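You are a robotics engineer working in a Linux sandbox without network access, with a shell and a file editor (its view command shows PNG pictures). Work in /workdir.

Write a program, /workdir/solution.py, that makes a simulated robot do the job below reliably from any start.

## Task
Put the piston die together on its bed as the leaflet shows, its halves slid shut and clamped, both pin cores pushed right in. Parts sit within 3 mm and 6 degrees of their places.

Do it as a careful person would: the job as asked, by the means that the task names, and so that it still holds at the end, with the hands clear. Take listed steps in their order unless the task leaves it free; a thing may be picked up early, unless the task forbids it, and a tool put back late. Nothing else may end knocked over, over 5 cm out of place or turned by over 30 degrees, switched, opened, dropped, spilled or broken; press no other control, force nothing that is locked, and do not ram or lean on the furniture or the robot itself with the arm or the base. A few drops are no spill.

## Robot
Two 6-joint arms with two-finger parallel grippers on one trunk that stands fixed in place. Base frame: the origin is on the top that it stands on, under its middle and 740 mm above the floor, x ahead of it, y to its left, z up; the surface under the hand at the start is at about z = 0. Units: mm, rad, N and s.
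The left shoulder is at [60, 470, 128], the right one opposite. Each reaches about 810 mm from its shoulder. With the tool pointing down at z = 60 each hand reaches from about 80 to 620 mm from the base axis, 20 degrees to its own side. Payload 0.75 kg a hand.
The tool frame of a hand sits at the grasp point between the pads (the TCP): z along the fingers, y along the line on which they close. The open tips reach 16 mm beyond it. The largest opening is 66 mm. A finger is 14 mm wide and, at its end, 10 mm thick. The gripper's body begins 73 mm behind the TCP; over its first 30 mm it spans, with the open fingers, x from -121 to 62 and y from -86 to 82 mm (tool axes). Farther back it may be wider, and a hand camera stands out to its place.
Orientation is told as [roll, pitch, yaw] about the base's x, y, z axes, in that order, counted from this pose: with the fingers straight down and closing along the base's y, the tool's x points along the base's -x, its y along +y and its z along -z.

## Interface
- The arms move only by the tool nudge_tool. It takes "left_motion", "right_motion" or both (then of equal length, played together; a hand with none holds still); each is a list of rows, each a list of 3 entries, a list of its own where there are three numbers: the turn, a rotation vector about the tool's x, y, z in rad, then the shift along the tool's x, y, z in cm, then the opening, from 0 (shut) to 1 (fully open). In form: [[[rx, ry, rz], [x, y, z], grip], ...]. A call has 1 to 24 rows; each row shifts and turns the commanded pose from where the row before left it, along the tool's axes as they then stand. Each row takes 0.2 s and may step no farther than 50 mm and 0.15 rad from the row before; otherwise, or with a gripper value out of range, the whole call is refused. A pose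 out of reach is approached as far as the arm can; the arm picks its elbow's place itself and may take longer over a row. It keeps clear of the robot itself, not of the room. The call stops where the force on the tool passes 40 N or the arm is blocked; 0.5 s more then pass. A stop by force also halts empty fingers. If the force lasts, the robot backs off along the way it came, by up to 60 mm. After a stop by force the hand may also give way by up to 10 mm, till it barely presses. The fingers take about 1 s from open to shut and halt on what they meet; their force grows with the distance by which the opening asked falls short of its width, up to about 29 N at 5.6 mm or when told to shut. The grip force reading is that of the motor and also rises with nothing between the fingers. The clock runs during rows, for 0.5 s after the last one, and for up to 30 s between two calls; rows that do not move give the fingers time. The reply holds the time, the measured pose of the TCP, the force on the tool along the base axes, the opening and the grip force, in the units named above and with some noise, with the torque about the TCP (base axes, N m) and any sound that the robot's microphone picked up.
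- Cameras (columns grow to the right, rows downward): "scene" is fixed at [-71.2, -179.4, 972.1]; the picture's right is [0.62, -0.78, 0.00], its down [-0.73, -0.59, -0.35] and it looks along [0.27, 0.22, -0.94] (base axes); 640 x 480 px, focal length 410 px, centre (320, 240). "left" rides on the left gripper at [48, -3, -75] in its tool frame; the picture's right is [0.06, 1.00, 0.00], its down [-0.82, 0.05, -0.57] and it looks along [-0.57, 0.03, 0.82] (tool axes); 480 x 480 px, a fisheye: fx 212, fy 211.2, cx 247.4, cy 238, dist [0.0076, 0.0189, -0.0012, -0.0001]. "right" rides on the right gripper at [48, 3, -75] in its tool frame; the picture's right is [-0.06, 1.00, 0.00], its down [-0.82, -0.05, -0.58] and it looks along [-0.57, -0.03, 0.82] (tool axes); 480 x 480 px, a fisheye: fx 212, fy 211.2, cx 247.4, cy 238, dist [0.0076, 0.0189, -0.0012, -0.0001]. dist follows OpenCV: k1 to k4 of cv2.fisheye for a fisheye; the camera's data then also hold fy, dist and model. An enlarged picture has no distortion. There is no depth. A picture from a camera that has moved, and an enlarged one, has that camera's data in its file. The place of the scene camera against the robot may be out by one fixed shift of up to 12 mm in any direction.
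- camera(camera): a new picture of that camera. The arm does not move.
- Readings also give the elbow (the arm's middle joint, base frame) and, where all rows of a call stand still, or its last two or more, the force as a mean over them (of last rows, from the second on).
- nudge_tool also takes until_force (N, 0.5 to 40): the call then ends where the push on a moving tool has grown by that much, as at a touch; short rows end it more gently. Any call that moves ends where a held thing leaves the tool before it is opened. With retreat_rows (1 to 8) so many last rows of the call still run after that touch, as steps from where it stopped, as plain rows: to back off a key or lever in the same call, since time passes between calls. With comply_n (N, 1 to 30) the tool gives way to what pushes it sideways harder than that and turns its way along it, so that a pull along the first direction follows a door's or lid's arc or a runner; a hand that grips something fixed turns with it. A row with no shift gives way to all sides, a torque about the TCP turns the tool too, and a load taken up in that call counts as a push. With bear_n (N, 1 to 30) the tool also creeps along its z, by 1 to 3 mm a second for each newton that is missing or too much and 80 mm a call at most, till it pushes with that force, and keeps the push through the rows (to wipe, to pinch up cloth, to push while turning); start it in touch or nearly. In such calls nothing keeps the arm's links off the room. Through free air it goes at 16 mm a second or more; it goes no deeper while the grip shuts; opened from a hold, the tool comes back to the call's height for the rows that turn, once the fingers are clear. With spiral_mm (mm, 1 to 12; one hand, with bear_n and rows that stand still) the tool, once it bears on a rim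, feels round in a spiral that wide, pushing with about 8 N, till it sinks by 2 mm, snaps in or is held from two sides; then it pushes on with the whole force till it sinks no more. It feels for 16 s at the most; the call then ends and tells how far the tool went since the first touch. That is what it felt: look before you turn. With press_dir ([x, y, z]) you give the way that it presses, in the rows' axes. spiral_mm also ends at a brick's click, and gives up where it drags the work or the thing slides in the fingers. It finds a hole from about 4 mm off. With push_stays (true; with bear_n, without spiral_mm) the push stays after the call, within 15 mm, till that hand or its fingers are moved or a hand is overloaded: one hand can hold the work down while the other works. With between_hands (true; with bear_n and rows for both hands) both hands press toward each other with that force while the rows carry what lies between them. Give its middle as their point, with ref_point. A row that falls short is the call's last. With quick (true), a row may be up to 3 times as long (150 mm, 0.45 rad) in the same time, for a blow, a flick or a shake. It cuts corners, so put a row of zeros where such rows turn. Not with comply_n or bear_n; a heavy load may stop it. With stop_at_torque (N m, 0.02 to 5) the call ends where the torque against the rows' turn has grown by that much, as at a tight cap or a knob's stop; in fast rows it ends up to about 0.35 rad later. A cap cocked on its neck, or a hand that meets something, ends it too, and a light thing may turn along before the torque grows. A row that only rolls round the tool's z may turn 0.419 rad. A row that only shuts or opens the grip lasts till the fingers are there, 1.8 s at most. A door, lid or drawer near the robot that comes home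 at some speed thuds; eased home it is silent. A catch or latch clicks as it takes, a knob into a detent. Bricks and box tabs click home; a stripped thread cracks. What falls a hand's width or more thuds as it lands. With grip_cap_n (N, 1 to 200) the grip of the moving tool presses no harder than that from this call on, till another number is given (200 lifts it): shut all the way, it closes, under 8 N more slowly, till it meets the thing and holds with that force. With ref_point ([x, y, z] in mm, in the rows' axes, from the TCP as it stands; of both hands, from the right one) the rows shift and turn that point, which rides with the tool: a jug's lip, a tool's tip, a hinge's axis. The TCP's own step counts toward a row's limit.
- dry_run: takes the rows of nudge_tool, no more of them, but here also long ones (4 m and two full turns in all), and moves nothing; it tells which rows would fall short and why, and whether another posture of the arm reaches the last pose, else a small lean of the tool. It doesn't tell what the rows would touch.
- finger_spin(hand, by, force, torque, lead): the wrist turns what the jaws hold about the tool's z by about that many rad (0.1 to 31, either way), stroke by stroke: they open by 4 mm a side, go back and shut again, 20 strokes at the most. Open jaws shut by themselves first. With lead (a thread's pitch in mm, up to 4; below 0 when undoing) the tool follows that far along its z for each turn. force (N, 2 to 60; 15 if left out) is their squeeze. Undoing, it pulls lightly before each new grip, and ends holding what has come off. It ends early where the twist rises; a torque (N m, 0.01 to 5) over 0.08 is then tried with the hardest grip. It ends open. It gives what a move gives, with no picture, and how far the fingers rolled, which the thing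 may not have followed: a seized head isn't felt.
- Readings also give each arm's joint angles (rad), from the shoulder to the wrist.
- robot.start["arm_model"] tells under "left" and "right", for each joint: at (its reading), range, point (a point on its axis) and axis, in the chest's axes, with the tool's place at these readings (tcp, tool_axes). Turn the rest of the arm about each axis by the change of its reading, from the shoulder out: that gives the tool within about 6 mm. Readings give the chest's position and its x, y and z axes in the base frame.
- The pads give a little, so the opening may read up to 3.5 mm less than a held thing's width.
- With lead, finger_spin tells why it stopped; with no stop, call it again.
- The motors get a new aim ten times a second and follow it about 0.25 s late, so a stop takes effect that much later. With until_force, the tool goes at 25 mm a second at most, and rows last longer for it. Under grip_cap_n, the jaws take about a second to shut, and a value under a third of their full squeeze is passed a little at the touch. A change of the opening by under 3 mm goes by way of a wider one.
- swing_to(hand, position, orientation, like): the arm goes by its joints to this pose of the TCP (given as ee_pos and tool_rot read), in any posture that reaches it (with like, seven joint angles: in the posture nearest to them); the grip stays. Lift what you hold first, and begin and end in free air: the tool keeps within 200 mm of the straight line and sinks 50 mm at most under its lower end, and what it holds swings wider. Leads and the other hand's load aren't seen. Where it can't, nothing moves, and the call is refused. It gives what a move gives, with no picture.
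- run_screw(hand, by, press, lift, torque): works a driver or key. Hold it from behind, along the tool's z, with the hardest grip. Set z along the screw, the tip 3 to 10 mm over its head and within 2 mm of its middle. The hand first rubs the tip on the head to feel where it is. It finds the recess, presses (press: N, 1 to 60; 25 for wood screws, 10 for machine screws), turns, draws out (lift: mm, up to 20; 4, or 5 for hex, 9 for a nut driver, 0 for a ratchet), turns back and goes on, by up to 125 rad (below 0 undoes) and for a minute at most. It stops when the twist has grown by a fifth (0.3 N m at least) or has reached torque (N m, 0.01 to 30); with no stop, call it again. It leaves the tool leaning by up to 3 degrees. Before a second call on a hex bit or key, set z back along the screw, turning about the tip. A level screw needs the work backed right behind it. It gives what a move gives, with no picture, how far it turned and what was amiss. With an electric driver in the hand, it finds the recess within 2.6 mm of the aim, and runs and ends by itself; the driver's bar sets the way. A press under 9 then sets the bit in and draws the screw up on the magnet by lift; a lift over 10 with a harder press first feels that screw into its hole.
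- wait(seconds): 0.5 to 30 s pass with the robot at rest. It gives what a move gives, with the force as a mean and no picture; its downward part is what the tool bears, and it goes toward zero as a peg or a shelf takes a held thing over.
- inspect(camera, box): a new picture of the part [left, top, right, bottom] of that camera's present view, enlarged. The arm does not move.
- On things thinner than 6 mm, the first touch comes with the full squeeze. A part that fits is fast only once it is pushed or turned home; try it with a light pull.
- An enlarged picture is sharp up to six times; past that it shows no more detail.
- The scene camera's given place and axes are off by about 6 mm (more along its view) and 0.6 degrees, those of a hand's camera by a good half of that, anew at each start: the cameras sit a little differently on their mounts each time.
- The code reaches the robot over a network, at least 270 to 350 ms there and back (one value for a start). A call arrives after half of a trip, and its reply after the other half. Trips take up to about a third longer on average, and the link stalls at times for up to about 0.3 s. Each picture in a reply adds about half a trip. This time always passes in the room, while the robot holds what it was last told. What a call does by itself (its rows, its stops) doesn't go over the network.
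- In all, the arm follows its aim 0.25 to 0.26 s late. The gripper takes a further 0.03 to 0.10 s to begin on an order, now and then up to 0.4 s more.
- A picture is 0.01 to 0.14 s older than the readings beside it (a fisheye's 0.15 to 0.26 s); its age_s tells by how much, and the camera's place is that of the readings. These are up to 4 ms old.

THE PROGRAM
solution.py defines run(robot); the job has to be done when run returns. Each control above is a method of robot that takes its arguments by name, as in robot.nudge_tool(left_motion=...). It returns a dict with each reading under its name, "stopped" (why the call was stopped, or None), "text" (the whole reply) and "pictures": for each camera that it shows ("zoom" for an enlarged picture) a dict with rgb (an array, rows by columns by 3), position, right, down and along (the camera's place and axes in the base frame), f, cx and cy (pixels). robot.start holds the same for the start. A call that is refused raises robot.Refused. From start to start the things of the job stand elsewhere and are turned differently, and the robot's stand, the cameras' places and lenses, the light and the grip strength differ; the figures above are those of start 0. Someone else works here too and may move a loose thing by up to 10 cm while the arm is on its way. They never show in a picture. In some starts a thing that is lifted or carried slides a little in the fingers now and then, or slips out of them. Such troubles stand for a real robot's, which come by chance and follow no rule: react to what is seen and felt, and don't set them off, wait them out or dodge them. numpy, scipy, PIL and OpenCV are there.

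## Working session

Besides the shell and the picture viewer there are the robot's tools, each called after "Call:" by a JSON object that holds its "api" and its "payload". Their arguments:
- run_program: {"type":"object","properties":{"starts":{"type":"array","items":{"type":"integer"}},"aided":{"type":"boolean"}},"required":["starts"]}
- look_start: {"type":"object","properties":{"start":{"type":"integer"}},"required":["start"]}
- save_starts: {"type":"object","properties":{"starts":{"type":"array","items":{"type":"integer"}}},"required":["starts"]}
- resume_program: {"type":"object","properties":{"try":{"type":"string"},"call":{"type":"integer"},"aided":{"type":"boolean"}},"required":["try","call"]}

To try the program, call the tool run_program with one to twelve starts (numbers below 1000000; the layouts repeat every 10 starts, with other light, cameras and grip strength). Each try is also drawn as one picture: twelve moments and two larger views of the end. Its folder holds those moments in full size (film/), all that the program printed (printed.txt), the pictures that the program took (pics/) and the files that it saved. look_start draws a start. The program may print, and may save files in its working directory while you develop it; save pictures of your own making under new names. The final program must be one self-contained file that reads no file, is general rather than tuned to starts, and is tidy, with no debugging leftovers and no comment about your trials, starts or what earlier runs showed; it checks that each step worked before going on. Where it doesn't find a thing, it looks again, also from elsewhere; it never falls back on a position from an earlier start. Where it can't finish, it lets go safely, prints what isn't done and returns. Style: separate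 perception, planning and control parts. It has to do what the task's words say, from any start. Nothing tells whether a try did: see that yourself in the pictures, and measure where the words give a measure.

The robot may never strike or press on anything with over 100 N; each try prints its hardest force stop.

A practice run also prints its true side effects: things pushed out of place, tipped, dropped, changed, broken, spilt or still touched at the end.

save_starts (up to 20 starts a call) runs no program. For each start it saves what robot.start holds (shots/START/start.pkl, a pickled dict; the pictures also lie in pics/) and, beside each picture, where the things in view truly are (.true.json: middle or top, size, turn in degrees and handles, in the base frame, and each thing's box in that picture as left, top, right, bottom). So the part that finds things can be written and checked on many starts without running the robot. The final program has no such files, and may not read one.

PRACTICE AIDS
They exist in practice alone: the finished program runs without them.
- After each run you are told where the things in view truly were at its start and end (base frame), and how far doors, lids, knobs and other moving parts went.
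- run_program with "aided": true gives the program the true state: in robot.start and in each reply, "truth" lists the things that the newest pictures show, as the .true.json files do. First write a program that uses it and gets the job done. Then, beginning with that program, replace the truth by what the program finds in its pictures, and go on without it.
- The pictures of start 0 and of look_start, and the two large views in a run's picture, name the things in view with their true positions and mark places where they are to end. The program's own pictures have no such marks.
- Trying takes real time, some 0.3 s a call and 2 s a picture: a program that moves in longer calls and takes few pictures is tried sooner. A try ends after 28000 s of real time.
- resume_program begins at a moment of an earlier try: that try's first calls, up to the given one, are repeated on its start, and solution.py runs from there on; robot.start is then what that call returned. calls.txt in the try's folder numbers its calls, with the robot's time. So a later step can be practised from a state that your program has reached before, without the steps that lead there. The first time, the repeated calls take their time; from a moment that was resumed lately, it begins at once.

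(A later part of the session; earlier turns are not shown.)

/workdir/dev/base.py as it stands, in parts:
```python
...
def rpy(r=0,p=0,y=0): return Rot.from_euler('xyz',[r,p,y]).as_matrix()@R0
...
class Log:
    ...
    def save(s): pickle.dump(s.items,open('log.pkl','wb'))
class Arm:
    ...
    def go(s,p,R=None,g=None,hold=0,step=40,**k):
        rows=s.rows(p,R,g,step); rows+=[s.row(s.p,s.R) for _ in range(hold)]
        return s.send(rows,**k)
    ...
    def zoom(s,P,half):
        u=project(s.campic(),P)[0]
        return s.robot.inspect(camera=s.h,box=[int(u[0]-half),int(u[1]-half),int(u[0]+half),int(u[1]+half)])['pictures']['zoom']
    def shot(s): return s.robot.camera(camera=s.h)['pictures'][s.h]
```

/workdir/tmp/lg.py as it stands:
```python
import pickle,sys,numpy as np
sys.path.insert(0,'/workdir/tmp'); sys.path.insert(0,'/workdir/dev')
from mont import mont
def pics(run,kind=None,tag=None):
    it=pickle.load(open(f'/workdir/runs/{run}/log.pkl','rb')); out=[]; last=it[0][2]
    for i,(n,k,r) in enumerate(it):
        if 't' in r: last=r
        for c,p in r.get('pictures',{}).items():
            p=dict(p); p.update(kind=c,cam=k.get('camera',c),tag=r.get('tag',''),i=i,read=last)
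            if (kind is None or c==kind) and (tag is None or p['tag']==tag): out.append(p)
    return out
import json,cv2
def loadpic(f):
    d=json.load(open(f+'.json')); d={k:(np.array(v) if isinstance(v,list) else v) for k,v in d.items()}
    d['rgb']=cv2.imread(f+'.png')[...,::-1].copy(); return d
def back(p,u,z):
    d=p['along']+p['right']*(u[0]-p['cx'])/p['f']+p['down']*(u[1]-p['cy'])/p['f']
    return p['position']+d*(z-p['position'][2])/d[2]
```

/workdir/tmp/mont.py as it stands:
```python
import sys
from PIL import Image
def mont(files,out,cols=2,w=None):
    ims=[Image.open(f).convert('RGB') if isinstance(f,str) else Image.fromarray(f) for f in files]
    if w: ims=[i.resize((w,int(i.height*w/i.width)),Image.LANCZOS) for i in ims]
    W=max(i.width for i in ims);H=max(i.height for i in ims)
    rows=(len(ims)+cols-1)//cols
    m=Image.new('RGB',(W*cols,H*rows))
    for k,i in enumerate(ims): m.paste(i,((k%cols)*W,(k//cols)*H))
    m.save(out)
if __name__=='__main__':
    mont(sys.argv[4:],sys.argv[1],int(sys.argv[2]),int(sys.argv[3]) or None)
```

View /workdir/tmp/a.png

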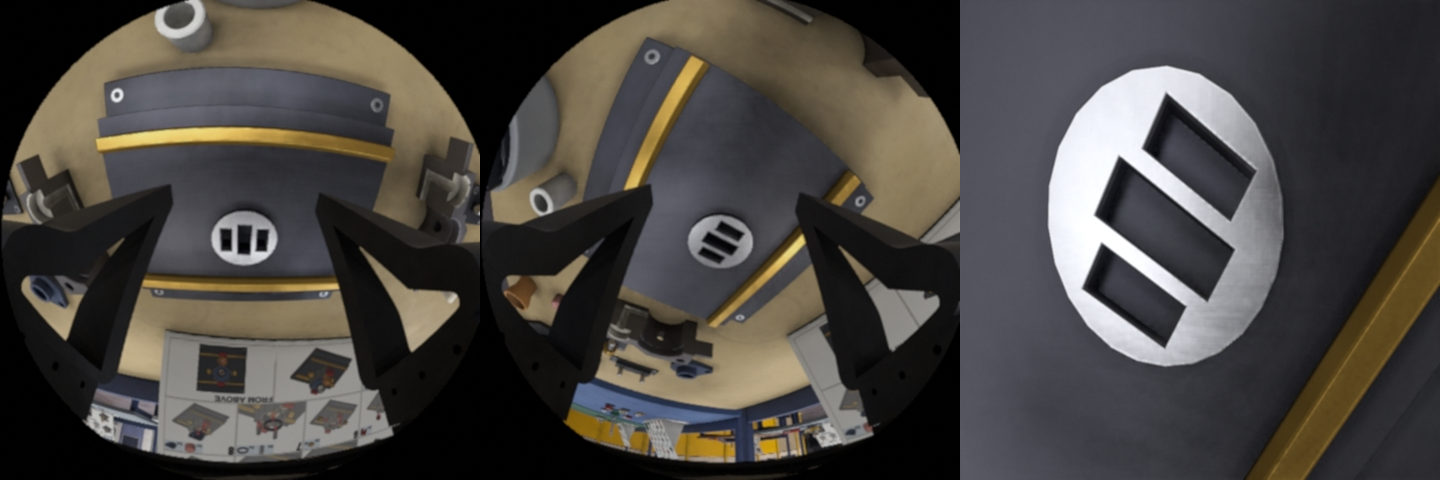

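```bash
mkdir -p /workdir/src && cd /workdir && cat > src/10_geometry.py <<'EOF'
import math

import cv2
import numpy as np
from scipy.spatial.transform import Rotation


# =============================================================================================
# Geometry
# =============================================================================================

def turn(vector):
    return Rotation.from_rotvec(vector).as_matrix()


def turn_vector(matrix):
    return Rotation.from_matrix(matrix).as_rotvec()


def about_z(degrees):
    return turn([0.0, 0.0, math.radians(degrees)])


def unit(vector):
    return vector / (np.linalg.norm(vector, axis=-1, keepdims=True) + 1e-12)


def wrap(degrees, period=360.0):
    return (degrees + period / 2) % period - period / 2


class Pose:
    """A rigid placement: turn R, then shift t (mm)."""

    def __init__(self, t=(0, 0, 0), R=None):
        self.t = np.array(t, float)
        self.R = np.eye(3) if R is None else np.array(R, float)

    def __matmul__(self, other):
        return Pose(self.R @ other.t + self.t, self.R @ other.R)

    def __call__(self, points):
        return np.asarray(points, float) @ self.R.T + self.t

    @property
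    def inverse(self):
        return Pose(-self.R.T @ self.t, self.R.T)

    @property
    def yaw(self):
        return math.degrees(math.atan2(self.R[1, 0] - self.R[0, 1], self.R[0, 0] + self.R[1, 1]))

    @property
    def tilt(self):
        return math.degrees(math.acos(np.clip(self.R[2, 2], -1, 1)))

    def shifted(self, by):
        return Pose(self.t + by, self.R)

    def stepped(self, step):
        """Shifted by step[:3] and turned about its own origin by step[3:], in the parent's axes."""
        return Pose(self.t + step[:3], turn(step[3:]) @ self.R)

    def minus(self, other):
        """The step that leads from the other pose to this one."""
        return np.r_[self.t - other.t, turn_vector(self.R @ other.R.T)]


def placed(x=0.0, y=0.0, z=0.0, yaw=0.0):
    return Pose([x, y, z], about_z(yaw))


class Mesh:
    """A solid's flat faces. A face is (loops, material); its first loop runs anticlockwise seen
    from outside, and further loops are holes and run the other way."""

    def __init__(self, faces):
        index, points, fans, starts, normals, offsets, sides = {}, [], [], [], [], [], {}
        self.materials = np.array([material for _, material in faces])
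        for number, (loops, _) in enumerate(faces):
            outer = np.asarray(loops[0], float)
            normal = unit(np.cross(outer - outer[0], np.roll(outer, -1, 0) - outer[0]).sum(0))
            normals.append(normal)
            offsets.append(normal @ outer.mean(0))
            starts.append(len(fans))
            for loop in loops:
                ids = []
                for point in loop:
                    ids.append(index.setdefault(tuple(np.round(point, 4) + 0.0), len(points)))
                    if ids[-1] == len(points):
                        points.append(point)
                fans += [(ids[0], a, b) for a, b in zip(ids[1:], ids[2:])]
                for a, b in zip(ids, ids[1:] + ids[:1]):
                    sides.setdefault((min(a, b), max(a, b)), []).append(number)
        self.points = np.array(points, float)
        self.fans = np.array(fans)
        self.fan_face = np.repeat(np.arange(len(faces)), np.diff(starts + [len(fans)]))
        self.normals, self.offsets = np.array(normals), np.array(offsets)
        pairs = [(key, owners[i:i + 2]) for key, owners in sides.items()
                 for i in range(0, len(owners) - 1, 2)]
        self.edges = np.array([key for key, _ in pairs])
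        self.edge_faces = np.array([owners for _, owners in pairs])
        bend = (self.normals[self.edge_faces[:, 0]] * self.normals[self.edge_faces[:, 1]]).sum(1)
        self.sharp = bend < math.cos(math.radians(32))
        self.low, self.high = self.points.min(0), self.points.max(0)
        self.centre = (self.low + self.high) / 2
        self.radius = np.linalg.norm(self.points - self.centre, axis=1).max()

    def cast(self, eye, rays):
        """Distance to the first face along each unit ray from the eye, and that face's number."""
        depth, face = np.full(len(rays), np.inf), np.zeros(len(rays), int)
        away = self.centre - eye
        along = rays @ away
        near = np.flatnonzero(away @ away - along * np.abs(along) < self.radius ** 2
                              if away @ away > self.radius ** 2 else np.ones(len(rays), bool))
        height = self.normals @ eye - self.offsets
        keep = height[self.fan_face] > 1e-6
        if not len(near) or not keep.any():
            return depth, face
        a, b, c = (self.points[self.fans[keep, k]] - eye for k in range(3))
        walls = np.stack([np.cross(a, b), np.cross(b, c), np.cross(c, a)])
        sign = np.sign((walls[0] * c).sum(1))
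        walls = (walls * sign[:, None]).astype(np.float32)
        faces, first = np.unique(self.fan_face[keep], return_index=True)
        for chunk in np.array_split(near, len(near) // 2000 + 1):
            d = rays[chunk].astype(np.float32).T
            inside = (walls[0] @ d >= 0) & (walls[1] @ d >= 0) & (walls[2] @ d >= 0)
            hit = np.add.reduceat(inside * sign[:, None].astype(np.int8), first, axis=0) != 0
            which, ray = np.nonzero(hit)
            slope = (self.normals[faces[which]] * rays[chunk[ray]]).sum(1)
            distance = height[faces[which]] / np.maximum(-slope, 1e-9)
            order = np.argsort(-distance)
            depth[chunk[ray[order]]] = distance[order]
            face[chunk[ray[order]]] = faces[which[order]]
        return depth, face


def rectangle(x0, x1, y0, y1):
    return np.array([[x0, y0], [x1, y0], [x1, y1], [x0, y1]], float)


def oblong(half_x, half_y, x=0.0, y=0.0):
    return rectangle(x - half_x, x + half_x, y - half_y, y + half_y)


def arc(radius, start, end, count, x=0.0, y=0.0):
    angles = np.radians(np.linspace(start, end, count))
    return np.c_[x + radius * np.cos(angles), y + radius * np.sin(angles)]


def circle(radius, x=0.0, y=0.0, count=24):
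    return arc(radius, 0, 360, count + 1, x, y)[:-1]


def at_height(outline, z):
    return np.c_[outline, np.full(len(outline), float(z))]


def walls_between(rings, material):
    count = len(rings[0])
    return [([[low[i], low[(i + 1) % count], high[(i + 1) % count], high[i]]], material)
            for low, high in zip(rings, rings[1:]) for i in range(count)]


def solid(levels, material, holes=()):
    """Faces of a body whose anticlockwise outline passes through the levels (outline, z) from
    the bottom up. Each hole lists its levels from the top down."""
    rings = [at_height(*level) for level in levels]
    faces = walls_between(rings, material)
    top, bottom = [rings[-1]], [rings[0][::-1]]
    for hole in holes:
        inner = [at_height(*level) for level in hole]
        faces += walls_between(inner, material)
        top.append(inner[0][::-1])
        if hole[-1][1] > levels[0][1]:
            faces.append(([inner[-1]], material))
        else:
            bottom.append(inner[-1])
    return faces + [(top, material), (bottom, material)]


def prism(outline, z0, z1, material, holes=()):
    return solid([(outline, z0), (outline, z1)], material, holes)


def turned(profile, material, bore=(), count=24, x=0.0, y=0.0):
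    """A body of revolution: (radius, z) of the outside going up and of the bore going down."""
    outside, inside = ([(circle(r, x, y, count), z) for r, z in p] for p in (profile, bore))
    return solid(outside, material, [inside] if inside else [])


def moved(faces, pose):
    order = 1 if np.linalg.det(pose.R) > 0 else -1
    return [([pose(loop)[::order] for loop in loops], material) for loops, material in faces]
EOF
cat > src/30_vision.py <<'EOF'
# =============================================================================================
# Perception: fitting models to the edges in pictures
# =============================================================================================

class Placement:
    """A pose to be estimated, with what was believed of it before: a mean and its information."""

    def __init__(self, pose, spread=None, axes=None):
        self.pose = self.prior = pose
        self.information = None if spread is None else information_of(spread, axes)
        self.covariance = None


def information_of(spread, axes=None):
    """Information of spreads along and about three axes (mm, degrees)."""
    spread = np.r_[spread[:3], np.radians(spread[3:])]
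    frame = np.kron(np.eye(2), np.eye(3) if axes is None else axes)
    return frame @ np.diag(spread ** -2.0) @ frame.T


class Body:
    """A mesh at a placement. One that isn't matched only hides what lies behind it."""

    def __init__(self, mesh, placement, matched=True, offset=None):
        self.mesh, self.placement, self.matched = mesh, placement, matched
        self.offset = offset or Pose()

    @property
    def pose(self):
        return self.placement.pose @ self.offset


class Picture:
    """One camera picture with its lens. Points are given in the camera's own axes."""

    def __init__(self, data):
        self.rgb = data["rgb"]
        self.size = np.array(self.rgb.shape[1::-1])
        self.focal = np.array([data["f"], data.get("fy", data["f"])], float)
        self.centre = np.array([data["cx"], data["cy"]], float) - 0.5
        self.distortion = data["dist"] if data.get("model") == "fisheye" else None
        self.logs = np.log(cv2.GaussianBlur(self.rgb.astype(np.float32), (0, 0), 0.7) + 12.0)

    def _bent(self, angle):
        return angle * (1 + sum(k * angle ** (2 * i + 2) for i, k in enumerate(self.distortion)))

    def project(self, points):
        if self.distortion is None:
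            return self.centre + self.focal * points[..., :2] / np.maximum(points[..., 2:], 1e-3)
        radius = np.linalg.norm(points[..., :2], axis=-1, keepdims=True) + 1e-9
        angle = np.arctan2(radius, points[..., 2:])
        return self.centre + self.focal * self._bent(angle) * points[..., :2] / radius

    def rays(self, pixels):
        flat = (np.asarray(pixels, float) - self.centre) / self.focal
        if self.distortion is None:
            return unit(np.c_[flat, np.ones(len(flat))])
        radius = np.linalg.norm(flat, axis=1, keepdims=True) + 1e-9
        angles = np.linspace(0, 1.8, 400)
        angle = np.interp(radius, self._bent(angles), angles)
        return np.c_[np.sin(angle) * flat / radius, np.cos(angle)]

    def shows(self, pixels, margin=3):
        inside = ((pixels > margin) & (pixels < self.size - 1 - margin)).all(-1)
        if self.distortion is not None:
            inside &= np.linalg.norm(pixels - self.centre, axis=-1) < 240 - margin
        return inside

    def sample(self, image, pixels):
        grid = pixels.astype(np.float32)
        return cv2.remap(image, grid[..., 0], grid[..., 1], cv2.INTER_LINEAR,
                         borderMode=cv2.BORDER_REPLICATE)


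def cast(bodies, eye, rays):
    """What each ray meets first: its distance, the body's number, the normal and the material."""
    depth, owner = np.full(len(rays), 1e5), np.full(len(rays), -1)
    normal, material = np.zeros((len(rays), 3)), np.zeros(len(rays), int)
    for number, body in enumerate(bodies):
        pose = body.pose
        distance, face = body.mesh.cast(pose.inverse(eye), rays @ pose.R)
        closer = distance < depth
        depth[closer], owner[closer] = distance[closer], number
        normal[closer] = body.mesh.normals[face[closer]] @ pose.R.T
        material[closer] = body.mesh.materials[face[closer]]
    return depth, owner, normal, material


class EdgePoints:
    """Points along those edges of the bodies that should show in a picture."""

    def __init__(self, picture, camera, bodies, spacing=6.0):
        self.picture, self.camera, self.bodies = picture, camera, bodies
        found = [self._candidates(number, body, spacing)
                 for number, body in enumerate(bodies) if body.matched]
        self.owner, self.edge, self.fraction, self.local, self.tangent = (
            np.concatenate(column) for column in zip(*found))
        self.materials = np.zeros((len(self.owner), 2), int)
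        self.normal = np.zeros((len(self.owner), 2))
        seen = self.in_camera()
        self.keep(picture.shows(picture.project(seen)) & (seen[:, 2] > 5))
        self._keep_visible()

    def __len__(self):
        return len(self.owner)

    def _candidates(self, number, body, spacing):
        mesh, to_camera = body.mesh, self.camera.pose.inverse @ body.pose
        eye = to_camera.inverse.t
        facing = (mesh.normals @ eye > mesh.offsets)[mesh.edge_faces]
        edges = np.flatnonzero((facing[:, 0] != facing[:, 1]) | (mesh.sharp & facing.all(1)))
        start, end = (mesh.points[mesh.edges[edges, k]] for k in range(2))
        pixels = np.linalg.norm(unit(end - eye) - unit(start - eye), axis=1) * self.picture.focal[0]
        counts = np.diff(np.r_[0, np.floor(np.cumsum(pixels / spacing) + 0.5)]).astype(int)
        which = np.repeat(np.arange(len(edges)), counts)
        rank = np.arange(len(which)) - np.repeat(np.cumsum(counts) - counts, counts)
        fraction = (rank + 0.5) / counts[which]
        span = (end - start)[which]
        return (np.full(len(which), number), edges[which], fraction,
                start[which] + fraction[:, None] * span, unit(span))

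    def keep(self, mask):
        for name in ("owner", "edge", "fraction", "local", "tangent", "materials", "normal"):
            setattr(self, name, getattr(self, name)[mask])

    def in_world(self, along=0.0):
        points = self.local + along * self.tangent
        for number in np.unique(self.owner):
            points[self.owner == number] = self.bodies[number].pose(points[self.owner == number])
        return points

    def in_camera(self, along=0.0):
        return self.camera.pose.inverse(self.in_world(along))

    def pixels(self):
        return self.picture.project(self.in_camera())

    def _keep_visible(self):
        """Looks just beside each point on both sides, and keeps it where the two differ."""
        pose, count = self.camera.pose, len(self)
        seen = self.in_camera()
        pixels, distance = self.picture.project(seen), np.linalg.norm(seen, axis=1)
        along = unit(self.picture.project(self.in_camera(0.05)) - pixels)
        self.normal = along[:, ::-1] * [1, -1]
        beside = np.concatenate([pixels - 0.7 * self.normal, pixels + 0.7 * self.normal])
        depth, owner, normal, material = (
            value.reshape(2, count, *value.shape[1:])
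            for value in cast(self.bodies, pose.t, self.picture.rays(beside) @ pose.R.T))
        slack = 0.4 + 2.0 * distance / self.picture.focal[0]
        unhidden = (depth > distance - slack).all(0) & (owner == self.owner).any(0)
        differs = ((material[0] != material[1]) | ((normal[0] * normal[1]).sum(1) < 0.87)
                   | (np.abs(depth[0] - depth[1]) > 2 * slack + 1.5))
        self.materials = material.T
        self.keep(unhidden & differs)

    def profiles(self, reach):
        """Strength of the picture's edges at each pixel up to `reach` across each point."""
        pixels, steps = self.pixels(), np.arange(-reach - 2, reach + 3)
        line = pixels[:, None] + steps[None, :, None] * self.normal[:, None]
        along = self.normal[:, None, ::-1] * [1, -1]
        rows = [self.picture.sample(self.picture.logs, line + k * along) for k in (-1.5, 0, 1.5)]
        colour = sum(rows) / 3
        change = colour[:, 2:] - colour[:, :-2]
        light = change.mean(2)
        strength = np.sqrt(light ** 2 + 3.0 * ((change - light[..., None]) ** 2).sum(2))
        lengthwise = np.abs(rows[2] - rows[0]).mean(2)[:, 1:-1]
        return strength, strength > 0.9 * lengthwise, self.picture.shows(line[:, 1:-1], 1)

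    def search(self, reach, hypotheses=3):
        """Notes the picture's best edges across each point, and how much each is to be trusted."""
        strength, aligned, inside = self.profiles(reach)
        before, middle, after = strength[:, :-2], strength[:, 1:-1], strength[:, 2:]
        peak = (middle > before) & (middle >= after) & (aligned & inside)[:, 1:-1]
        trust = np.where(peak, np.clip((middle - 0.025) / (middle + 0.08), 0, 1), 0)
        place = np.arange(-reach, reach + 1) + 0.5 * (before - after) / np.minimum(
            before - 2 * middle + after, -1e-6)
        rank = trust * np.exp(-0.5 * (np.arange(-reach, reach + 1) / reach) ** 2)
        best = np.argsort(-rank, axis=1)[:, :hypotheses]
        self.trust = np.take_along_axis(trust, best, 1)
        self.found = (np.where(self.trust > 0, np.take_along_axis(place, best, 1), 0)
                      + (self.pixels() * self.normal).sum(1)[:, None])

    def misses(self):
        return self.found - (self.pixels() * self.normal).sum(1)[:, None]

    def pull(self, blur):
        """Each point's weight and its way to the edges that it may belong to, in pixels."""
        miss = self.misses()
        share = self.trust * np.exp(-0.5 * (miss / blur) ** 2)
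        total = share.sum(1)
        return total / (total + 0.15), (share * miss).sum(1) / (total + 1e-9)

    def slopes(self):
        """For each free placement, how its six steps move each point across its edge."""
        seen, world, pose = self.in_camera(), self.in_world(), self.camera.pose
        here = self.picture.project(seen)
        slope = np.stack([((self.picture.project(seen + 0.01 * axis) - here) * self.normal).sum(1)
                          for axis in np.eye(3)], 1) * 100 @ pose.R.T
        result = {}
        if self.camera.information is not None:
            result[self.camera] = -np.c_[slope, np.cross(world - pose.t, slope)]
        for number in np.unique(self.owner):
            placement = self.bodies[number].placement
            if placement.information is not None:
                own = (self.owner == number)[:, None]
                rows = own * np.c_[slope, np.cross(world - placement.pose.t, slope)]
                result[placement] = result.get(placement, 0) + rows
        return result

    def support(self, body=None, within=1.3):
        """How many of a body's points lie on an edge of the picture, and how many were sought."""
        own = np.ones(len(self), bool) if body is None else self.owner == self.bodies.index(body)
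        hit = ((self.trust > 0.1) & (np.abs(self.misses()) < within)).any(1)
        return int((hit & own).sum()), int(own.sum())


def adjust(point_sets, blurs):
    """Moves all free placements till the points lie on the edges found, ever more narrowly."""
    for blur in blurs:
        terms = [(points.slopes(), *points.pull(blur)) for points in point_sets if len(points)]
        free = list({placement: None for slopes, _, _ in terms for placement in slopes})
        if not free:
            return
        slots = {placement: slice(6 * i, 6 * i + 6) for i, placement in enumerate(free)}
        matrix, vector = np.zeros((6 * len(free),) * 2), np.zeros(6 * len(free))
        for slopes, weight, way in terms:
            rows = np.zeros((len(way), len(vector)))
            for placement, block in slopes.items():
                rows[:, slots[placement]] = block
            weight = weight / (1.5 * max(blur, 1.0)) ** 2
            matrix += rows.T @ (rows * weight[:, None])
            vector += rows.T @ (weight * way)
        for placement, slot in slots.items():
            matrix[slot, slot] += placement.information
            vector[slot] += placement.information @ placement.prior.minus(placement.pose)
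        covariance = np.linalg.inv(matrix)
        step = covariance @ vector
        for placement, slot in slots.items():
            placement.pose = placement.pose.stepped(step[slot])
            placement.covariance = covariance[slot, slot]


def fit(views, reaches=(10, 4), spacing=6.0):
    """Fits the free placements to views (picture, camera, bodies); gives their edge points."""
    for reach in reaches:
        point_sets = [EdgePoints(picture, camera, bodies, spacing)
                      for picture, camera, bodies in views]
        for points in point_sets:
            if len(points):
                points.search(reach)
            else:
                points.trust = points.found = np.zeros((0, 1))
        adjust(point_sets, np.geomspace(reach / 2, max(0.8, reach / 8), 6))
    return point_sets


def best_shift(points, reach):
    """The shift in the picture, up to `reach` pixels, that lays the most points on edges."""
    strength, aligned, inside = points.profiles(int(reach * 1.5))
    score = (strength / (strength + 0.15) * (aligned & inside)).astype(np.float32)
    score = cv2.GaussianBlur(cv2.dilate(score, np.ones((1, 3))), (7, 1), 1.5)
    score -= cv2.blur(score, (21, 1))
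    steps = np.arange(-reach, reach + 1, max(1, reach // 20))
    shifts = np.stack(np.meshgrid(steps, steps), -1).reshape(-1, 2)
    column = np.rint(points.normal @ shifts.T).astype(int) + score.shape[1] // 2
    return shifts[np.argmax(np.take_along_axis(score, column, 1).sum(0))]
EOF
cat > dev/models0.py <<'EOF'
# parametric models for measuring
TABLE,DARK,STEEL,BRASS,IRON,CREAM,RUST,RED,BLUE,PINK,CLAY,WHITE,BLACK=range(13)
def bolt(x,y,z,r=5,h=0.6): return turned([(r,z),(r,z+h)],STEEL,count=16,x=x,y=y)
def bed(fx0=-118,fx1=88,fy=98,fz=4,bx0=-92,bx1=64,by=98,bz=14,r0=-62,r1=49,rw=8,rt=3,rh=6,rh2=9,ry=98,dr=24,dz=18,mx=15,my=5.5,sx=11.5,sy=4.7,so=13,boltx0=-108,boltx1=78,bolty=88,br=5,bh=.6,ch=1,cz=2):
    f=prism(rectangle(fx0,fx1,-fy,fy),0,fz,DARK)+prism(rectangle(bx0,bx1,-by-.01,by+.01),0.01,bz,DARK)
    for x0,x1,a,b in ((r0-rw,r0,0,rt),(r1,r1+rw,rt,0)):
        f+=solid([(rectangle(x0,x1,-ry,ry),bz),(rectangle(x0,x1,-ry,ry),bz+rh),(rectangle(x0+a,x1-b,-ry,ry),bz+rh2)],BRASS)
    holes=[[(oblong(a,b,0,y),dz),(oblong(a-ch,b-ch,0,y),dz-cz),(oblong(a-ch,b-ch,0,y),dz-3.5)] for a,b,y in ((mx,my,0),(sx,sy,so),(sx,sy,-so))]
    f+=prism(circle(dr,count=28),bz,dz,STEEL,holes)
    for x in (boltx0,boltx1):
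        for y in (-bolty,bolty): f+=bolt(x,y,fz,br,bh)
    return f
EOF
cat > dev/tools.py <<'EOF'
import sys,glob,inspect as _i
sys.path.insert(0,'/workdir/tmp')
from lg import pics,loadpic,mont
np.set_printoptions(precision=2,suppress=True,linewidth=170)
def campose(d):
    R=np.array([d['right'],d['down'],d['along']]).T; u,_,v=np.linalg.svd(R); return Pose(d['position'],u@v)
def overlay(ps,scale=1,crop=None):
    im=np.ascontiguousarray(cv2.resize(ps.picture.rgb,None,fx=scale,fy=scale,interpolation=cv2.INTER_CUBIC))
    hit=((ps.trust>0.1)&(np.abs(ps.misses())<1.3)).any(1) if hasattr(ps,'trust') and len(ps) else np.zeros(len(ps),bool)
    for u,h in zip(ps.pixels(),hit):
        x,y=np.rint((u+.5)*scale-.5).astype(int); im[max(y,0):y+(2 if scale>1 else 1),max(x,0):x+(2 if scale>1 else 1)]=(0,255,0) if h else (255,0,255)
    if crop: im=im[crop[1]*scale:crop[3]*scale,crop[0]*scale:crop[2]*scale]
    return im
def aim(picture,camera,bodies,reach):
    ps=EdgePoints(picture,camera,bodies); sh=best_shift(ps,reach); c=ps.pixels().mean(0)
    a,b=picture.rays([c,c+sh]); camera.pose=Pose(camera.pose.t,camera.pose.R@turn(np.cross(b,a))); return sh
class Shape:
    def __init__(s,fn,free=None,fixed=(),**kw):
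        s.fn=fn; s.p={k:float(v.default) for k,v in _i.signature(fn).parameters.items()}; s.p.update(kw); s.p0=dict(s.p)
        s.free=[k for k in (free if free is not None else s.p) if k not in fixed]; s.users=[]; s.build()
    def build(s):
        s.mesh=Mesh(s.fn(**s.p))
        for b in s.users: b.mesh=s.mesh
    def body(s,pl,**k): b=Body(s.mesh,pl,**k); s.users.append(b); return b
def shapefit(views,shapes,reaches=(6,4,3,3),spacing=4,sig=2.0):
    for reach in reaches:
        sets=[EdgePoints(*v,spacing) for v in views]; sets=[p for p in sets if len(p)]
        for p in sets: p.search(reach)
        D={}
        for s in shapes:
            for k in s.free:
                m=Mesh(s.fn(**{**s.p,k:s.p[k]+.002}))
                D[s,k]=(m.points-s.mesh.points)/.002 if m.points.shape==s.mesh.points.shape else print('topology',k) or s.mesh.points*0
        keys=list(D); delta=np.zeros(len(keys)); dl=[]
        for p in sets:
            d=np.zeros((len(keys),len(p),3))
            for j,(s,k) in enumerate(keys):
                for n,b in enumerate(p.bodies):
                    if b in s.users:
                        o=p.owner==n; e=s.mesh.edges[p.edge[o]]; f=p.fraction[o][:,None]; d[j,o]=D[s,k][e[:,0]]*(1-f)+D[s,k][e[:,1]]*f
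            dl.append(d)
        for blur in np.geomspace(reach/2,max(.8,reach/8),5):
            terms=[(p.slopes(),*p.pull(blur)) for p in sets]
            free=list({pl:None for sl,_,_ in terms for pl in sl}); n=6*len(free); N=n+len(keys); A=np.zeros((N,N)); v=np.zeros(N)
            for p,d,(sl,w,way) in zip(sets,dl,terms):
                J=np.zeros((len(p),N))
                for pl,b in sl.items(): i=free.index(pl)*6; J[:,i:i+6]=b
                seen=p.in_camera(); here=p.picture.project(seen)
                g=np.stack([((p.picture.project(seen+.01*a)-here)*p.normal).sum(1) for a in np.eye(3)],1)*100@p.camera.pose.R.T
                for m in np.unique(p.owner): g[p.owner==m]=g[p.owner==m]@p.bodies[m].pose.R
                J[:,n:]=(d*g).sum(2).T; w=w/max(blur,1)**2
                A+=J.T@(J*w[:,None]); v+=J.T@(w*way)
            for i,pl in enumerate(free): A[6*i:6*i+6,6*i:6*i+6]+=pl.information; v[6*i:6*i+6]+=pl.information@pl.prior.minus(pl.pose)
            for j,(s,k) in enumerate(keys): A[n+j,n+j]+=sig**-2; v[n+j]+=(s.p0[k]-s.p[k]-delta[j])/sig**2
            C=np.linalg.inv(A); st=C@v
            for i,pl in enumerate(free): pl.pose=pl.pose.stepped(st[6*i:6*i+6])
            delta+=st[n:]
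            for p,d in zip(sets,dl): p.local=p.local+np.einsum('j,jnk->nk',st[n:],d)
        for j,(s,k) in enumerate(keys): s.p[k]+=delta[j]
        for s in shapes: s.build()
    sd=np.sqrt(np.diag(C))[n:]
    for s in shapes: print(s.fn.__name__,', '.join(f'{k}={s.p[k]:.2f}'+('?' if sd[j]>.25 else '') for j,(t,k) in enumerate(keys) if t is s))
    return sets
EOF
cat > dev/env.py <<'EOF'
import glob
for f in ['src/10_geometry.py','src/30_vision.py','dev/models0.py','dev/tools.py']: exec(compile(open('/workdir/'+f).read(),f,'exec'))
EOF
cat > tmp/t1.py <<'EOF'
exec(open('dev/env.py').read())
import time
P=pics('005_start9'); B=Shape(bed); W=Placement(placed(215,0)); views=[]; ims=[]
bb=B.body(W)
for a,z in zip([p for p in P if p['tag']=='bed' and p['kind']=='left'],[p for p in P if p['tag']=='bed' and p['kind']=='zoom']):
    cam=Placement(campose(a),[10,10,10,4,4,4]); pa,pz=Picture(a),Picture(z)
    t=time.time(); sh=aim(pa,cam,[bb],25); ps=fit([(pa,cam,[bb])],(8,8,4)); ps=fit([(pa,cam,[bb]),(pz,cam,[bb])],(12,8,4))
    d=cam.pose.minus(cam.prior); print(sh,d[:3],np.degrees(d[3:]),[p.support() for p in ps],time.time()-t)
    views+=[(pa,cam,[bb]),(pz,cam,[bb])]
sets=shapefit(views,[B],(6,6,4,4,3))
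mont([overlay(p) for p in sets[:2]+sets[4:]],'tmp/a.png',3)
EOF
python3 tmp/t1.py
```

```text
[ 12 -15] [14.62 -9.04  6.26] [ 0.45  1.27 -0.78] [(225, 534), (285, 819)] 0.5243675708770752
[ 4 -6] [ 6.46 -9.26  3.62] [ 1.41  1.71 -0.01] [(176, 515), (114, 603)] 0.44736599922180176
[2 8] [  6.96  -1.57 -13.25] [-1.61  0.98 -1.11] [(204, 525), (245, 512)] 0.436190128326416
[-6 -1] [17.73 -3.86 -8.19] [ 0.36  2.39 -0.97] [(281, 473), (195, 425)] 0.3957247734069824
bed fx0=-114.65?, fx1=88.81?, fy=96.47?, fz=2.38?, bx0=-87.67?, bx1=62.96?, by=96.10?, bz=14.78?, r0=-65.20?, r1=49.84?, rw=-0.04, rt=-0.10, rh=6.04?, rh2=13.28, ry=95.31?, dr=23.13, dz=19.78?, mx=12.80, my=4.95, sx=9.67, sy=4.23, so=12.60, boltx0=-106.85?, boltx1=77.54?, bolty=85.82?, br=5.08, bh=3.21?, ch=0.62, cz=1.81?
```

View /workdir/tmp/a.png

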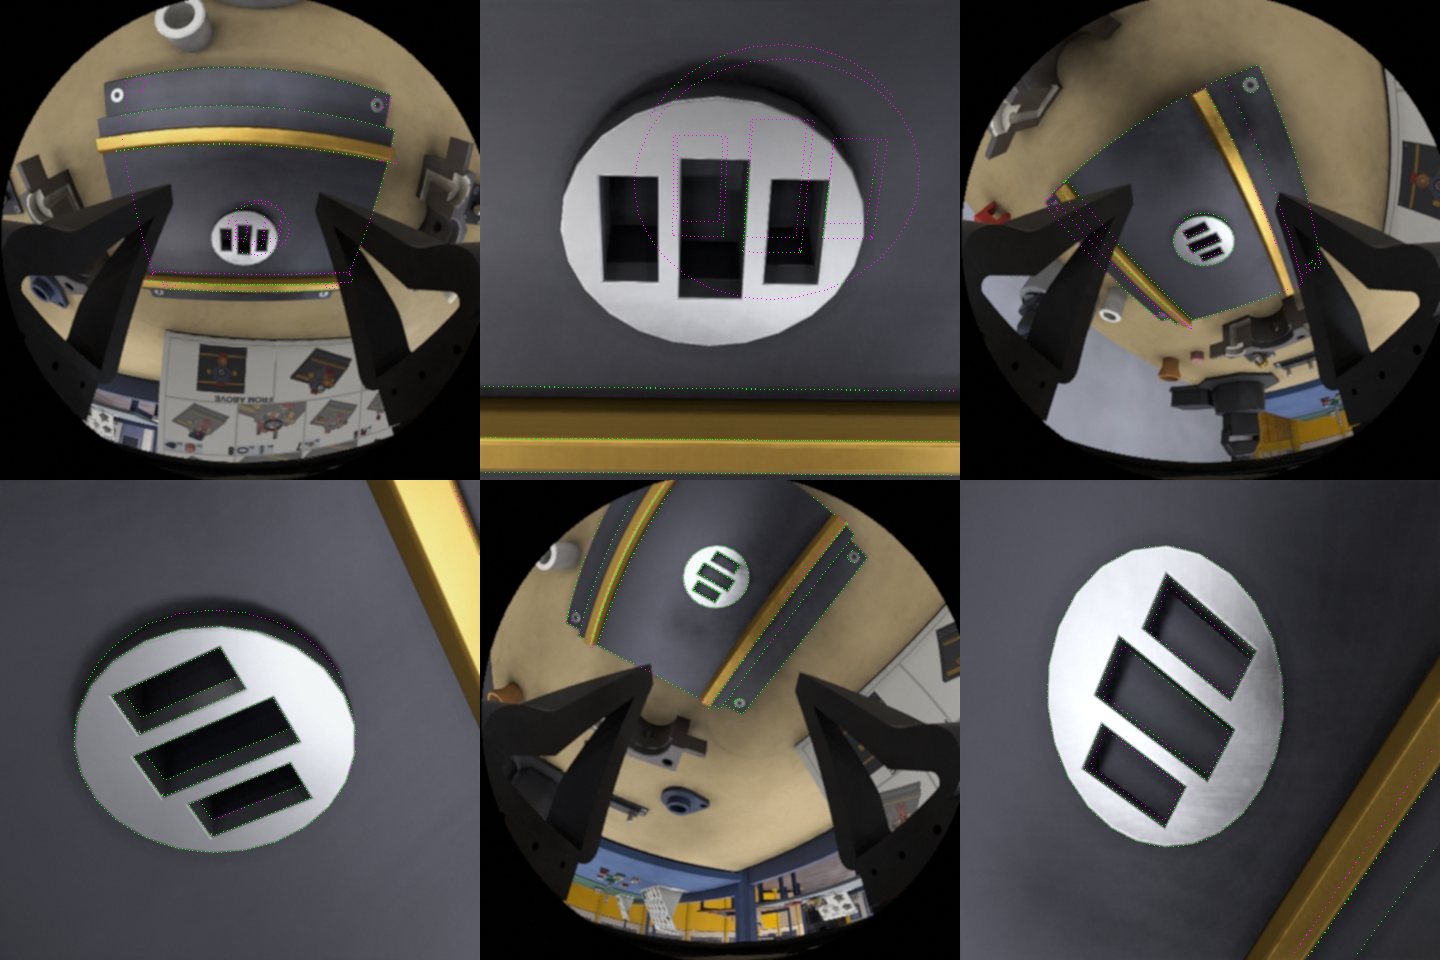

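```bash
cd /workdir; cat > dev/survey2.py <<'EOF'
def run(robot):
    robot=Log(robot)
    try:
        L,Rr=Arm(robot,'left'),Arm(robot,'right')
        L.go([L.p[0],L.p[1],300]); L.go([330,600,300],rpy(0,0,.4)); Rr.go([330,-600,300],rpy(0,0,-.4))
        pic=robot.camera(camera='scene')['pictures']['scene']
        g=np.array([[x,y,10] for x in range(-30,400,20) for y in range(-460,460,20)])
        u=project(pic,g); robot.tag='mosaic'
        for i in range(5):
            for j in range(5):
                b=[i*128,j*96,i*128+128,j*96+96]
                if ((u>b[:2])&(u<b[2:])).all(1).sum()>5: robot.inspect(camera='scene',box=b)
        Rr.go([200,-250,200],rpy(0,0,np.pi/2))
        for name,p,R,P,half in [('bed',[200,-130,85],rpy(0,-.55,np.pi/2),[200,-60,15],130),('rail',[160,-130,85],rpy(0,-.55,np.pi/2),[140,-70,15],50),('rail',[260,-130,85],rpy(0,-.55,np.pi/2),[270,-70,15],50)]:
            robot.tag=name; Rr.go(p,R,hold=2); Rr.shot(); Rr.zoom(P,half)
        Rr.go([200,-250,200],rpy(0,0,np.pi/2))
    finally: robot.save()
EOF
cat dev/base.py dev/survey2.py > solution.py
```

```text
(no output)
```

Call:
{"api": "run_program", "payload": {"starts": [1,3,7,12]}}

```text
start 1: the program ran to its end; ended at 26 s after 24 calls; force stops 0; side effects: none; picture: runs/006_start1/film.png
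truly, at the start (base frame, mm): side core middle [275.0, 371.0, 28.0], turned 90.0 degrees; side core middle [275.0, 269.0, 28.0], turned -90.0 degrees; wedge core middle [275.0, 320.0, 28.0], turned -90.0 degrees; left die half middle [304.0, 185.0, 24.0], turned -96.0 degrees; die clamp middle [52.0, 81.0, 17.0], turned -101.0 degrees; pin core middle [170.0, 286.0, 15.0], turned 0.0 degrees; dowel middle [206.0, -385.0, 19.0], turned -90.0 degrees; right die half middle [333.0, -164.0, 24.0], turned -102.0 degrees; die clamp middle [-8.0, 141.0, 17.0], turned -90.0 degrees; pin core middle [170.0, -286.0, 15.0], turned 180.0 degrees; dowel middle [254.0, -385.0, 19.0], turned -90.0 degrees; ring insert middle [103.0, 224.0, 5.0], turned -122.0 degrees; crown die middle [355.0, -307.0, 12.0], turned -54.0 degrees; feeder sleeve middle [26.0, -114.0, 18.0], turned -111.0 degrees; foam filter middle [130.0, -162.0, 9.0], turned -69.0 degrees; pouring cup middle [14.0, -309.0, 20.0], turned -88.0 degrees
truly, at the end (base frame, mm): side core middle [275.0, 371.0, 28.0], turned 90.0 degrees; side core middle [275.0, 269.0, 28.0], turned -90.0 degrees; wedge core middle [275.0, 320.0, 28.0], turned -90.0 degrees; left die half middle [304.0, 185.0, 24.0], turned -96.0 degrees; die clamp middle [52.0, 81.0, 17.0], turned -101.0 degrees; pin core middle [170.0, 286.0, 15.0], turned 0.0 degrees; dowel middle [206.0, -385.0, 19.0], turned -90.0 degrees; right die half middle [333.0, -164.0, 24.0], turned -102.0 degrees; die clamp middle [-8.0, 141.0, 17.0], turned -90.0 degrees; pin core middle [170.0, -286.0, 15.0], turned 180.0 degrees; dowel middle [254.0, -385.0, 19.0], turned -90.0 degrees; ring insert middle [103.0, 224.0, 5.0], turned -122.0 degrees; crown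 die middle [355.0, -307.0, 12.0], turned -54.0 degrees; feeder sleeve middle [26.0, -114.0, 18.0], turned -111.0 degrees; foam filter middle [130.0, -162.0, 9.0], turned -69.0 degrees; pouring cup middle [14.0, -309.0, 20.0], turned -88.0 degrees

start 3: the program ran to its end; ended at 30 s after 27 calls; force stops 0; side effects: none; picture: runs/006_start3/film.png
truly, at the start (base frame, mm): side core middle [275.0, 421.0, 28.0], turned 90.0 degrees; side core middle [275.0, 319.0, 28.0], turned -90.0 degrees; wedge core middle [275.0, 370.0, 28.0], turned -90.0 degrees; left die half middle [300.0, 192.0, 24.0], turned -117.0 degrees; die clamp middle [183.0, 204.0, 17.0], turned -98.0 degrees; pin core middle [170.0, 336.0, 15.0], turned 0.0 degrees; dowel middle [206.0, -335.0, 19.0], turned -90.0 degrees; right die half middle [219.0, -113.0, 24.0], turned -57.0 degrees; die clamp middle [1.0, 219.0, 17.0], turned -116.0 degrees; pin core middle [170.0, -236.0, 15.0], turned 180.0 degrees; dowel middle [254.0, -335.0, 19.0], turned -90.0 degrees; ring insert middle [121.0, 260.0, 5.0], turned -54.0 degrees; crown die middle [340.0, -249.0, 12.0], turned -66.0 degrees; feeder sleeve middle [49.0, -140.0, 18.0], turned -63.0 degrees; foam filter middle [99.0, -180.0, 9.0], turned -80.0 degrees; pouring cup middle [92.0, -257.0, 20.0], turned -66.0 degrees
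truly, at the end (base frame, mm): side core middle [275.0, 421.0, 28.0], turned 90.0 degrees; side core middle [275.0, 319.0, 28.0], turned -90.0 degrees; wedge core middle [275.0, 370.0, 28.0], turned -90.0 degrees; left die half middle [300.0, 192.0, 24.0], turned -117.0 degrees; die clamp middle [183.0, 204.0, 17.0], turned -98.0 degrees; pin core middle [170.0, 336.0, 15.0], turned 0.0 degrees; dowel middle [206.0, -335.0, 19.0], turned -90.0 degrees; right die half middle [219.0, -113.0, 24.0], turned -57.0 degrees; die clamp middle [1.0, 219.0, 17.0], turned -116.0 degrees; pin core middle [170.0, -236.0, 15.0], turned 180.0 degrees; dowel middle [254.0, -335.0, 19.0], turned -90.0 degrees; ring insert middle [121.0, 260.0, 5.0], turned -54.0 degrees; crown die middle [340.0, -249.0, 12.0], turned -66.0 degrees; feeder sleeve middle [49.0, -140.0, 18.0], turned -63.0 degrees; foam filter middle [99.0, -180.0, 9.0], turned -80.0 degrees; pouring cup middle [92.0, -257.0, 20.0], turned -66.0 degrees

start 7: the program ran to its end; ended at 27 s after 27 calls; force stops 0; side effects: none; picture: runs/006_start7/film.png
truly, at the start (base frame, mm): side core middle [275.0, 321.0, 28.0], turned 90.0 degrees; side core middle [275.0, 219.0, 28.0], turned -90.0 degrees; wedge core middle [275.0, 270.0, 28.0], turned -90.0 degrees; left die half middle [324.0, 135.0, 24.0], turned -102.0 degrees; die clamp middle [34.0, 119.0, 17.0], turned -114.0 degrees; pin core middle [170.0, 236.0, 15.0], turned 0.0 degrees; dowel middle [206.0, -435.0, 19.0], turned -90.0 degrees; right die half middle [338.0, -133.0, 24.0], turned -129.0 degrees; die clamp middle [142.0, 152.0, 17.0], turned -88.0 degrees; pin core middle [170.0, -336.0, 15.0], turned 180.0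 degrees; dowel middle [254.0, -435.0, 19.0], turned -90.0 degrees; ring insert middle [44.0, 246.0, 5.0], turned -100.0 degrees; crown die middle [358.0, -320.0, 12.0], turned -61.0 degrees; feeder sleeve middle [-13.0, -93.0, 18.0], turned -66.0 degrees; foam filter middle [140.0, -176.0, 9.0], turned -122.0 degrees; pouring cup middle [12.0, -313.0, 20.0], turned -96.0 degrees
truly, at the end (base frame, mm): side core middle [275.0, 321.0, 28.0], turned 90.0 degrees; side core middle [275.0, 219.0, 28.0], turned -90.0 degrees; wedge core middle [275.0, 270.0, 28.0], turned -90.0 degrees; left die half middle [324.0, 135.0, 24.0], turned -102.0 degrees; die clamp middle [34.0, 119.0, 17.0], turned -114.0 degrees; pin core middle [170.0, 236.0, 15.0], turned 0.0 degrees; dowel middle [206.0, -435.0, 19.0], turned -90.0 degrees; right die half middle [338.0, -133.0, 24.0], turned -129.0 degrees; die clamp middle [142.0, 152.0, 17.0], turned -88.0 degrees; pin core middle [170.0, -336.0, 15.0], turned 180.0 degrees; dowel middle [254.0, -435.0, 19.0], turned -90.0 degrees; ring insert middle [44.0, 246.0, 5.0], turned -100.0 degrees; crown die middle [358.0, -320.0, 12.0], turned -61.0 degrees; feeder sleeve middle [-13.0, -93.0, 18.0], turned -66.0 degrees; foam filter middle [140.0, -176.0, 9.0], turned -122.0 degrees; pouring cup middle [12.0, -313.0, 20.0], turned -96.0 degrees

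start 12: the program ran to its end; ended at 33 s after 30 calls; force stops 0; side effects: none; picture: runs/006_start12/film.png
truly, at the start (base frame, mm): side core middle [275.0, 421.0, 28.0], turned 90.0 degrees; side core middle [275.0, 319.0, 28.0], turned -90.0 degrees; wedge core middle [275.0, 370.0, 28.0], turned -90.0 degrees; left die half middle [237.0, 210.0, 24.0], turned -60.0 degrees; die clamp middle [85.0, 176.0, 17.0], turned -121.0 degrees; pin core middle [170.0, 336.0, 15.0], turned 0.0 degrees; dowel middle [206.0, -335.0, 19.0], turned -90.0 degrees; right die half middle [295.0, -109.0, 24.0], turned -82.0 degrees; die clamp middle [132.0, 187.0, 17.0], turned -113.0 degrees; pin core middle [170.0, -236.0, 15.0], turned 180.0 degrees; dowel middle [254.0, -335.0, 19.0], turned -90.0 degrees; ring insert middle [27.0, 300.0, 5.0], turned -85.0 degrees; crown die middle [336.0, -219.0, 12.0], turned -74.0 degrees; feeder sleeve middle [37.0, -109.0, 18.0], turned -129.0 degrees; foam filter middle [1.0, -161.0, 9.0], turned -112.0 degrees; pouring cup middle [0.0, -291.0, 20.0], turned -122.0 degrees
truly, at the end (base frame, mm): side core middle [275.0, 421.0, 28.0], turned 90.0 degrees; side core middle [275.0, 319.0, 28.0], turned -90.0 degrees; wedge core middle [275.0, 370.0, 28.0], turned -90.0 degrees; left die half middle [237.0, 210.0, 24.0], turned -60.0 degrees; die clamp middle [85.0, 176.0, 17.0], turned -121.0 degrees; pin core middle [170.0, 336.0, 15.0], turned 0.0 degrees; dowel middle [206.0, -335.0, 19.0], turned -90.0 degrees; right die half middle [295.0, -109.0, 24.0], turned -82.0 degrees; die clamp middle [132.0, 187.0, 17.0], turned -113.0 degrees; pin core middle [170.0, -236.0, 15.0], turned 180.0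 degrees; dowel middle [254.0, -335.0, 19.0], turned -90.0 degrees; ring insert middle [27.0, 300.0, 5.0], turned -85.0 degrees; crown die middle [336.0, -219.0, 12.0], turned -74.0 degrees; feeder sleeve middle [37.0, -109.0, 18.0], turned -129.0 degrees; foam filter middle [1.0, -161.0, 9.0], turned -112.0 degrees; pouring cup middle [0.0, -291.0, 20.0], turned -122.0 degrees
```

```bash
cd /workdir; ls runs; tail -1 runs/00[6-9]*/calls.txt 2>/dev/null || for d in runs/00[6-9]*; do tail -n1 $d/calls.txt; done
```

```text
002_start1
003_start11
004_start11
005_start9
006_start1
006_start12
006_start3
006_start7
24 25.8 s nudge_tool
30 32.8 s nudge_tool
27 29.6 s nudge_tool
27 26.5 s nudge_tool
```

```bash
cd /workdir; cat >> dev/tools.py <<'EOF'
def mosaic(run,scale=5):
    Z=pics(run,'zoom','mosaic'); S=[p for p in pics(run,'scene')][-1]
    im=cv2.resize(S['rgb'],None,fx=scale,fy=scale,interpolation=cv2.INTER_CUBIC)
    for z in Z:
        x0=int(round(S['cx']*scale-z['cx'])); y0=int(round(S['cy']*scale-z['cy'])); im[y0:y0+480,x0:x0+640]=z['rgb']
    d=dict(S); d.update(rgb=im,f=Z[0]['f'],cx=S['cx']*scale,cy=S['cy']*scale); return d
def crop(d,P,half,cam=None,out=480):
    pc=Picture({**d,'rgb':d['rgb'][:8,:8]}); cam=cam or campose(d); q=cam.inverse(np.array([P],float)); u=pc.project(q)[0]; h=half*d['f']/q[0,2]
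    s=out/(2*h); M=np.array([[s,0,-s*(u[0]-h)],[0,s,-s*(u[1]-h)]]); return cv2.warpAffine(d['rgb'],M,(out,out),flags=cv2.INTER_CUBIC)
def gam(im,g=.6): return (255*(im/255.)**g).astype(np.uint8)
EOF
cat > tmp/t1.py <<'EOF'
exec(open('dev/env.py').read())
z=[p['rgb'] for p in pics('006_start12','zoom') if p['tag']!='mosaic']
m=mosaic('006_start3'); m1=mosaic('006_start1')
mont([gam(i) for i in z+[crop(m,[275,370,20],90),crop(m,[300,192,24],85),crop(m,[219,-113,24],80)]],'tmp/a.png',3)
EOF
python3 tmp/t1.py
```

```text
(no output)
```

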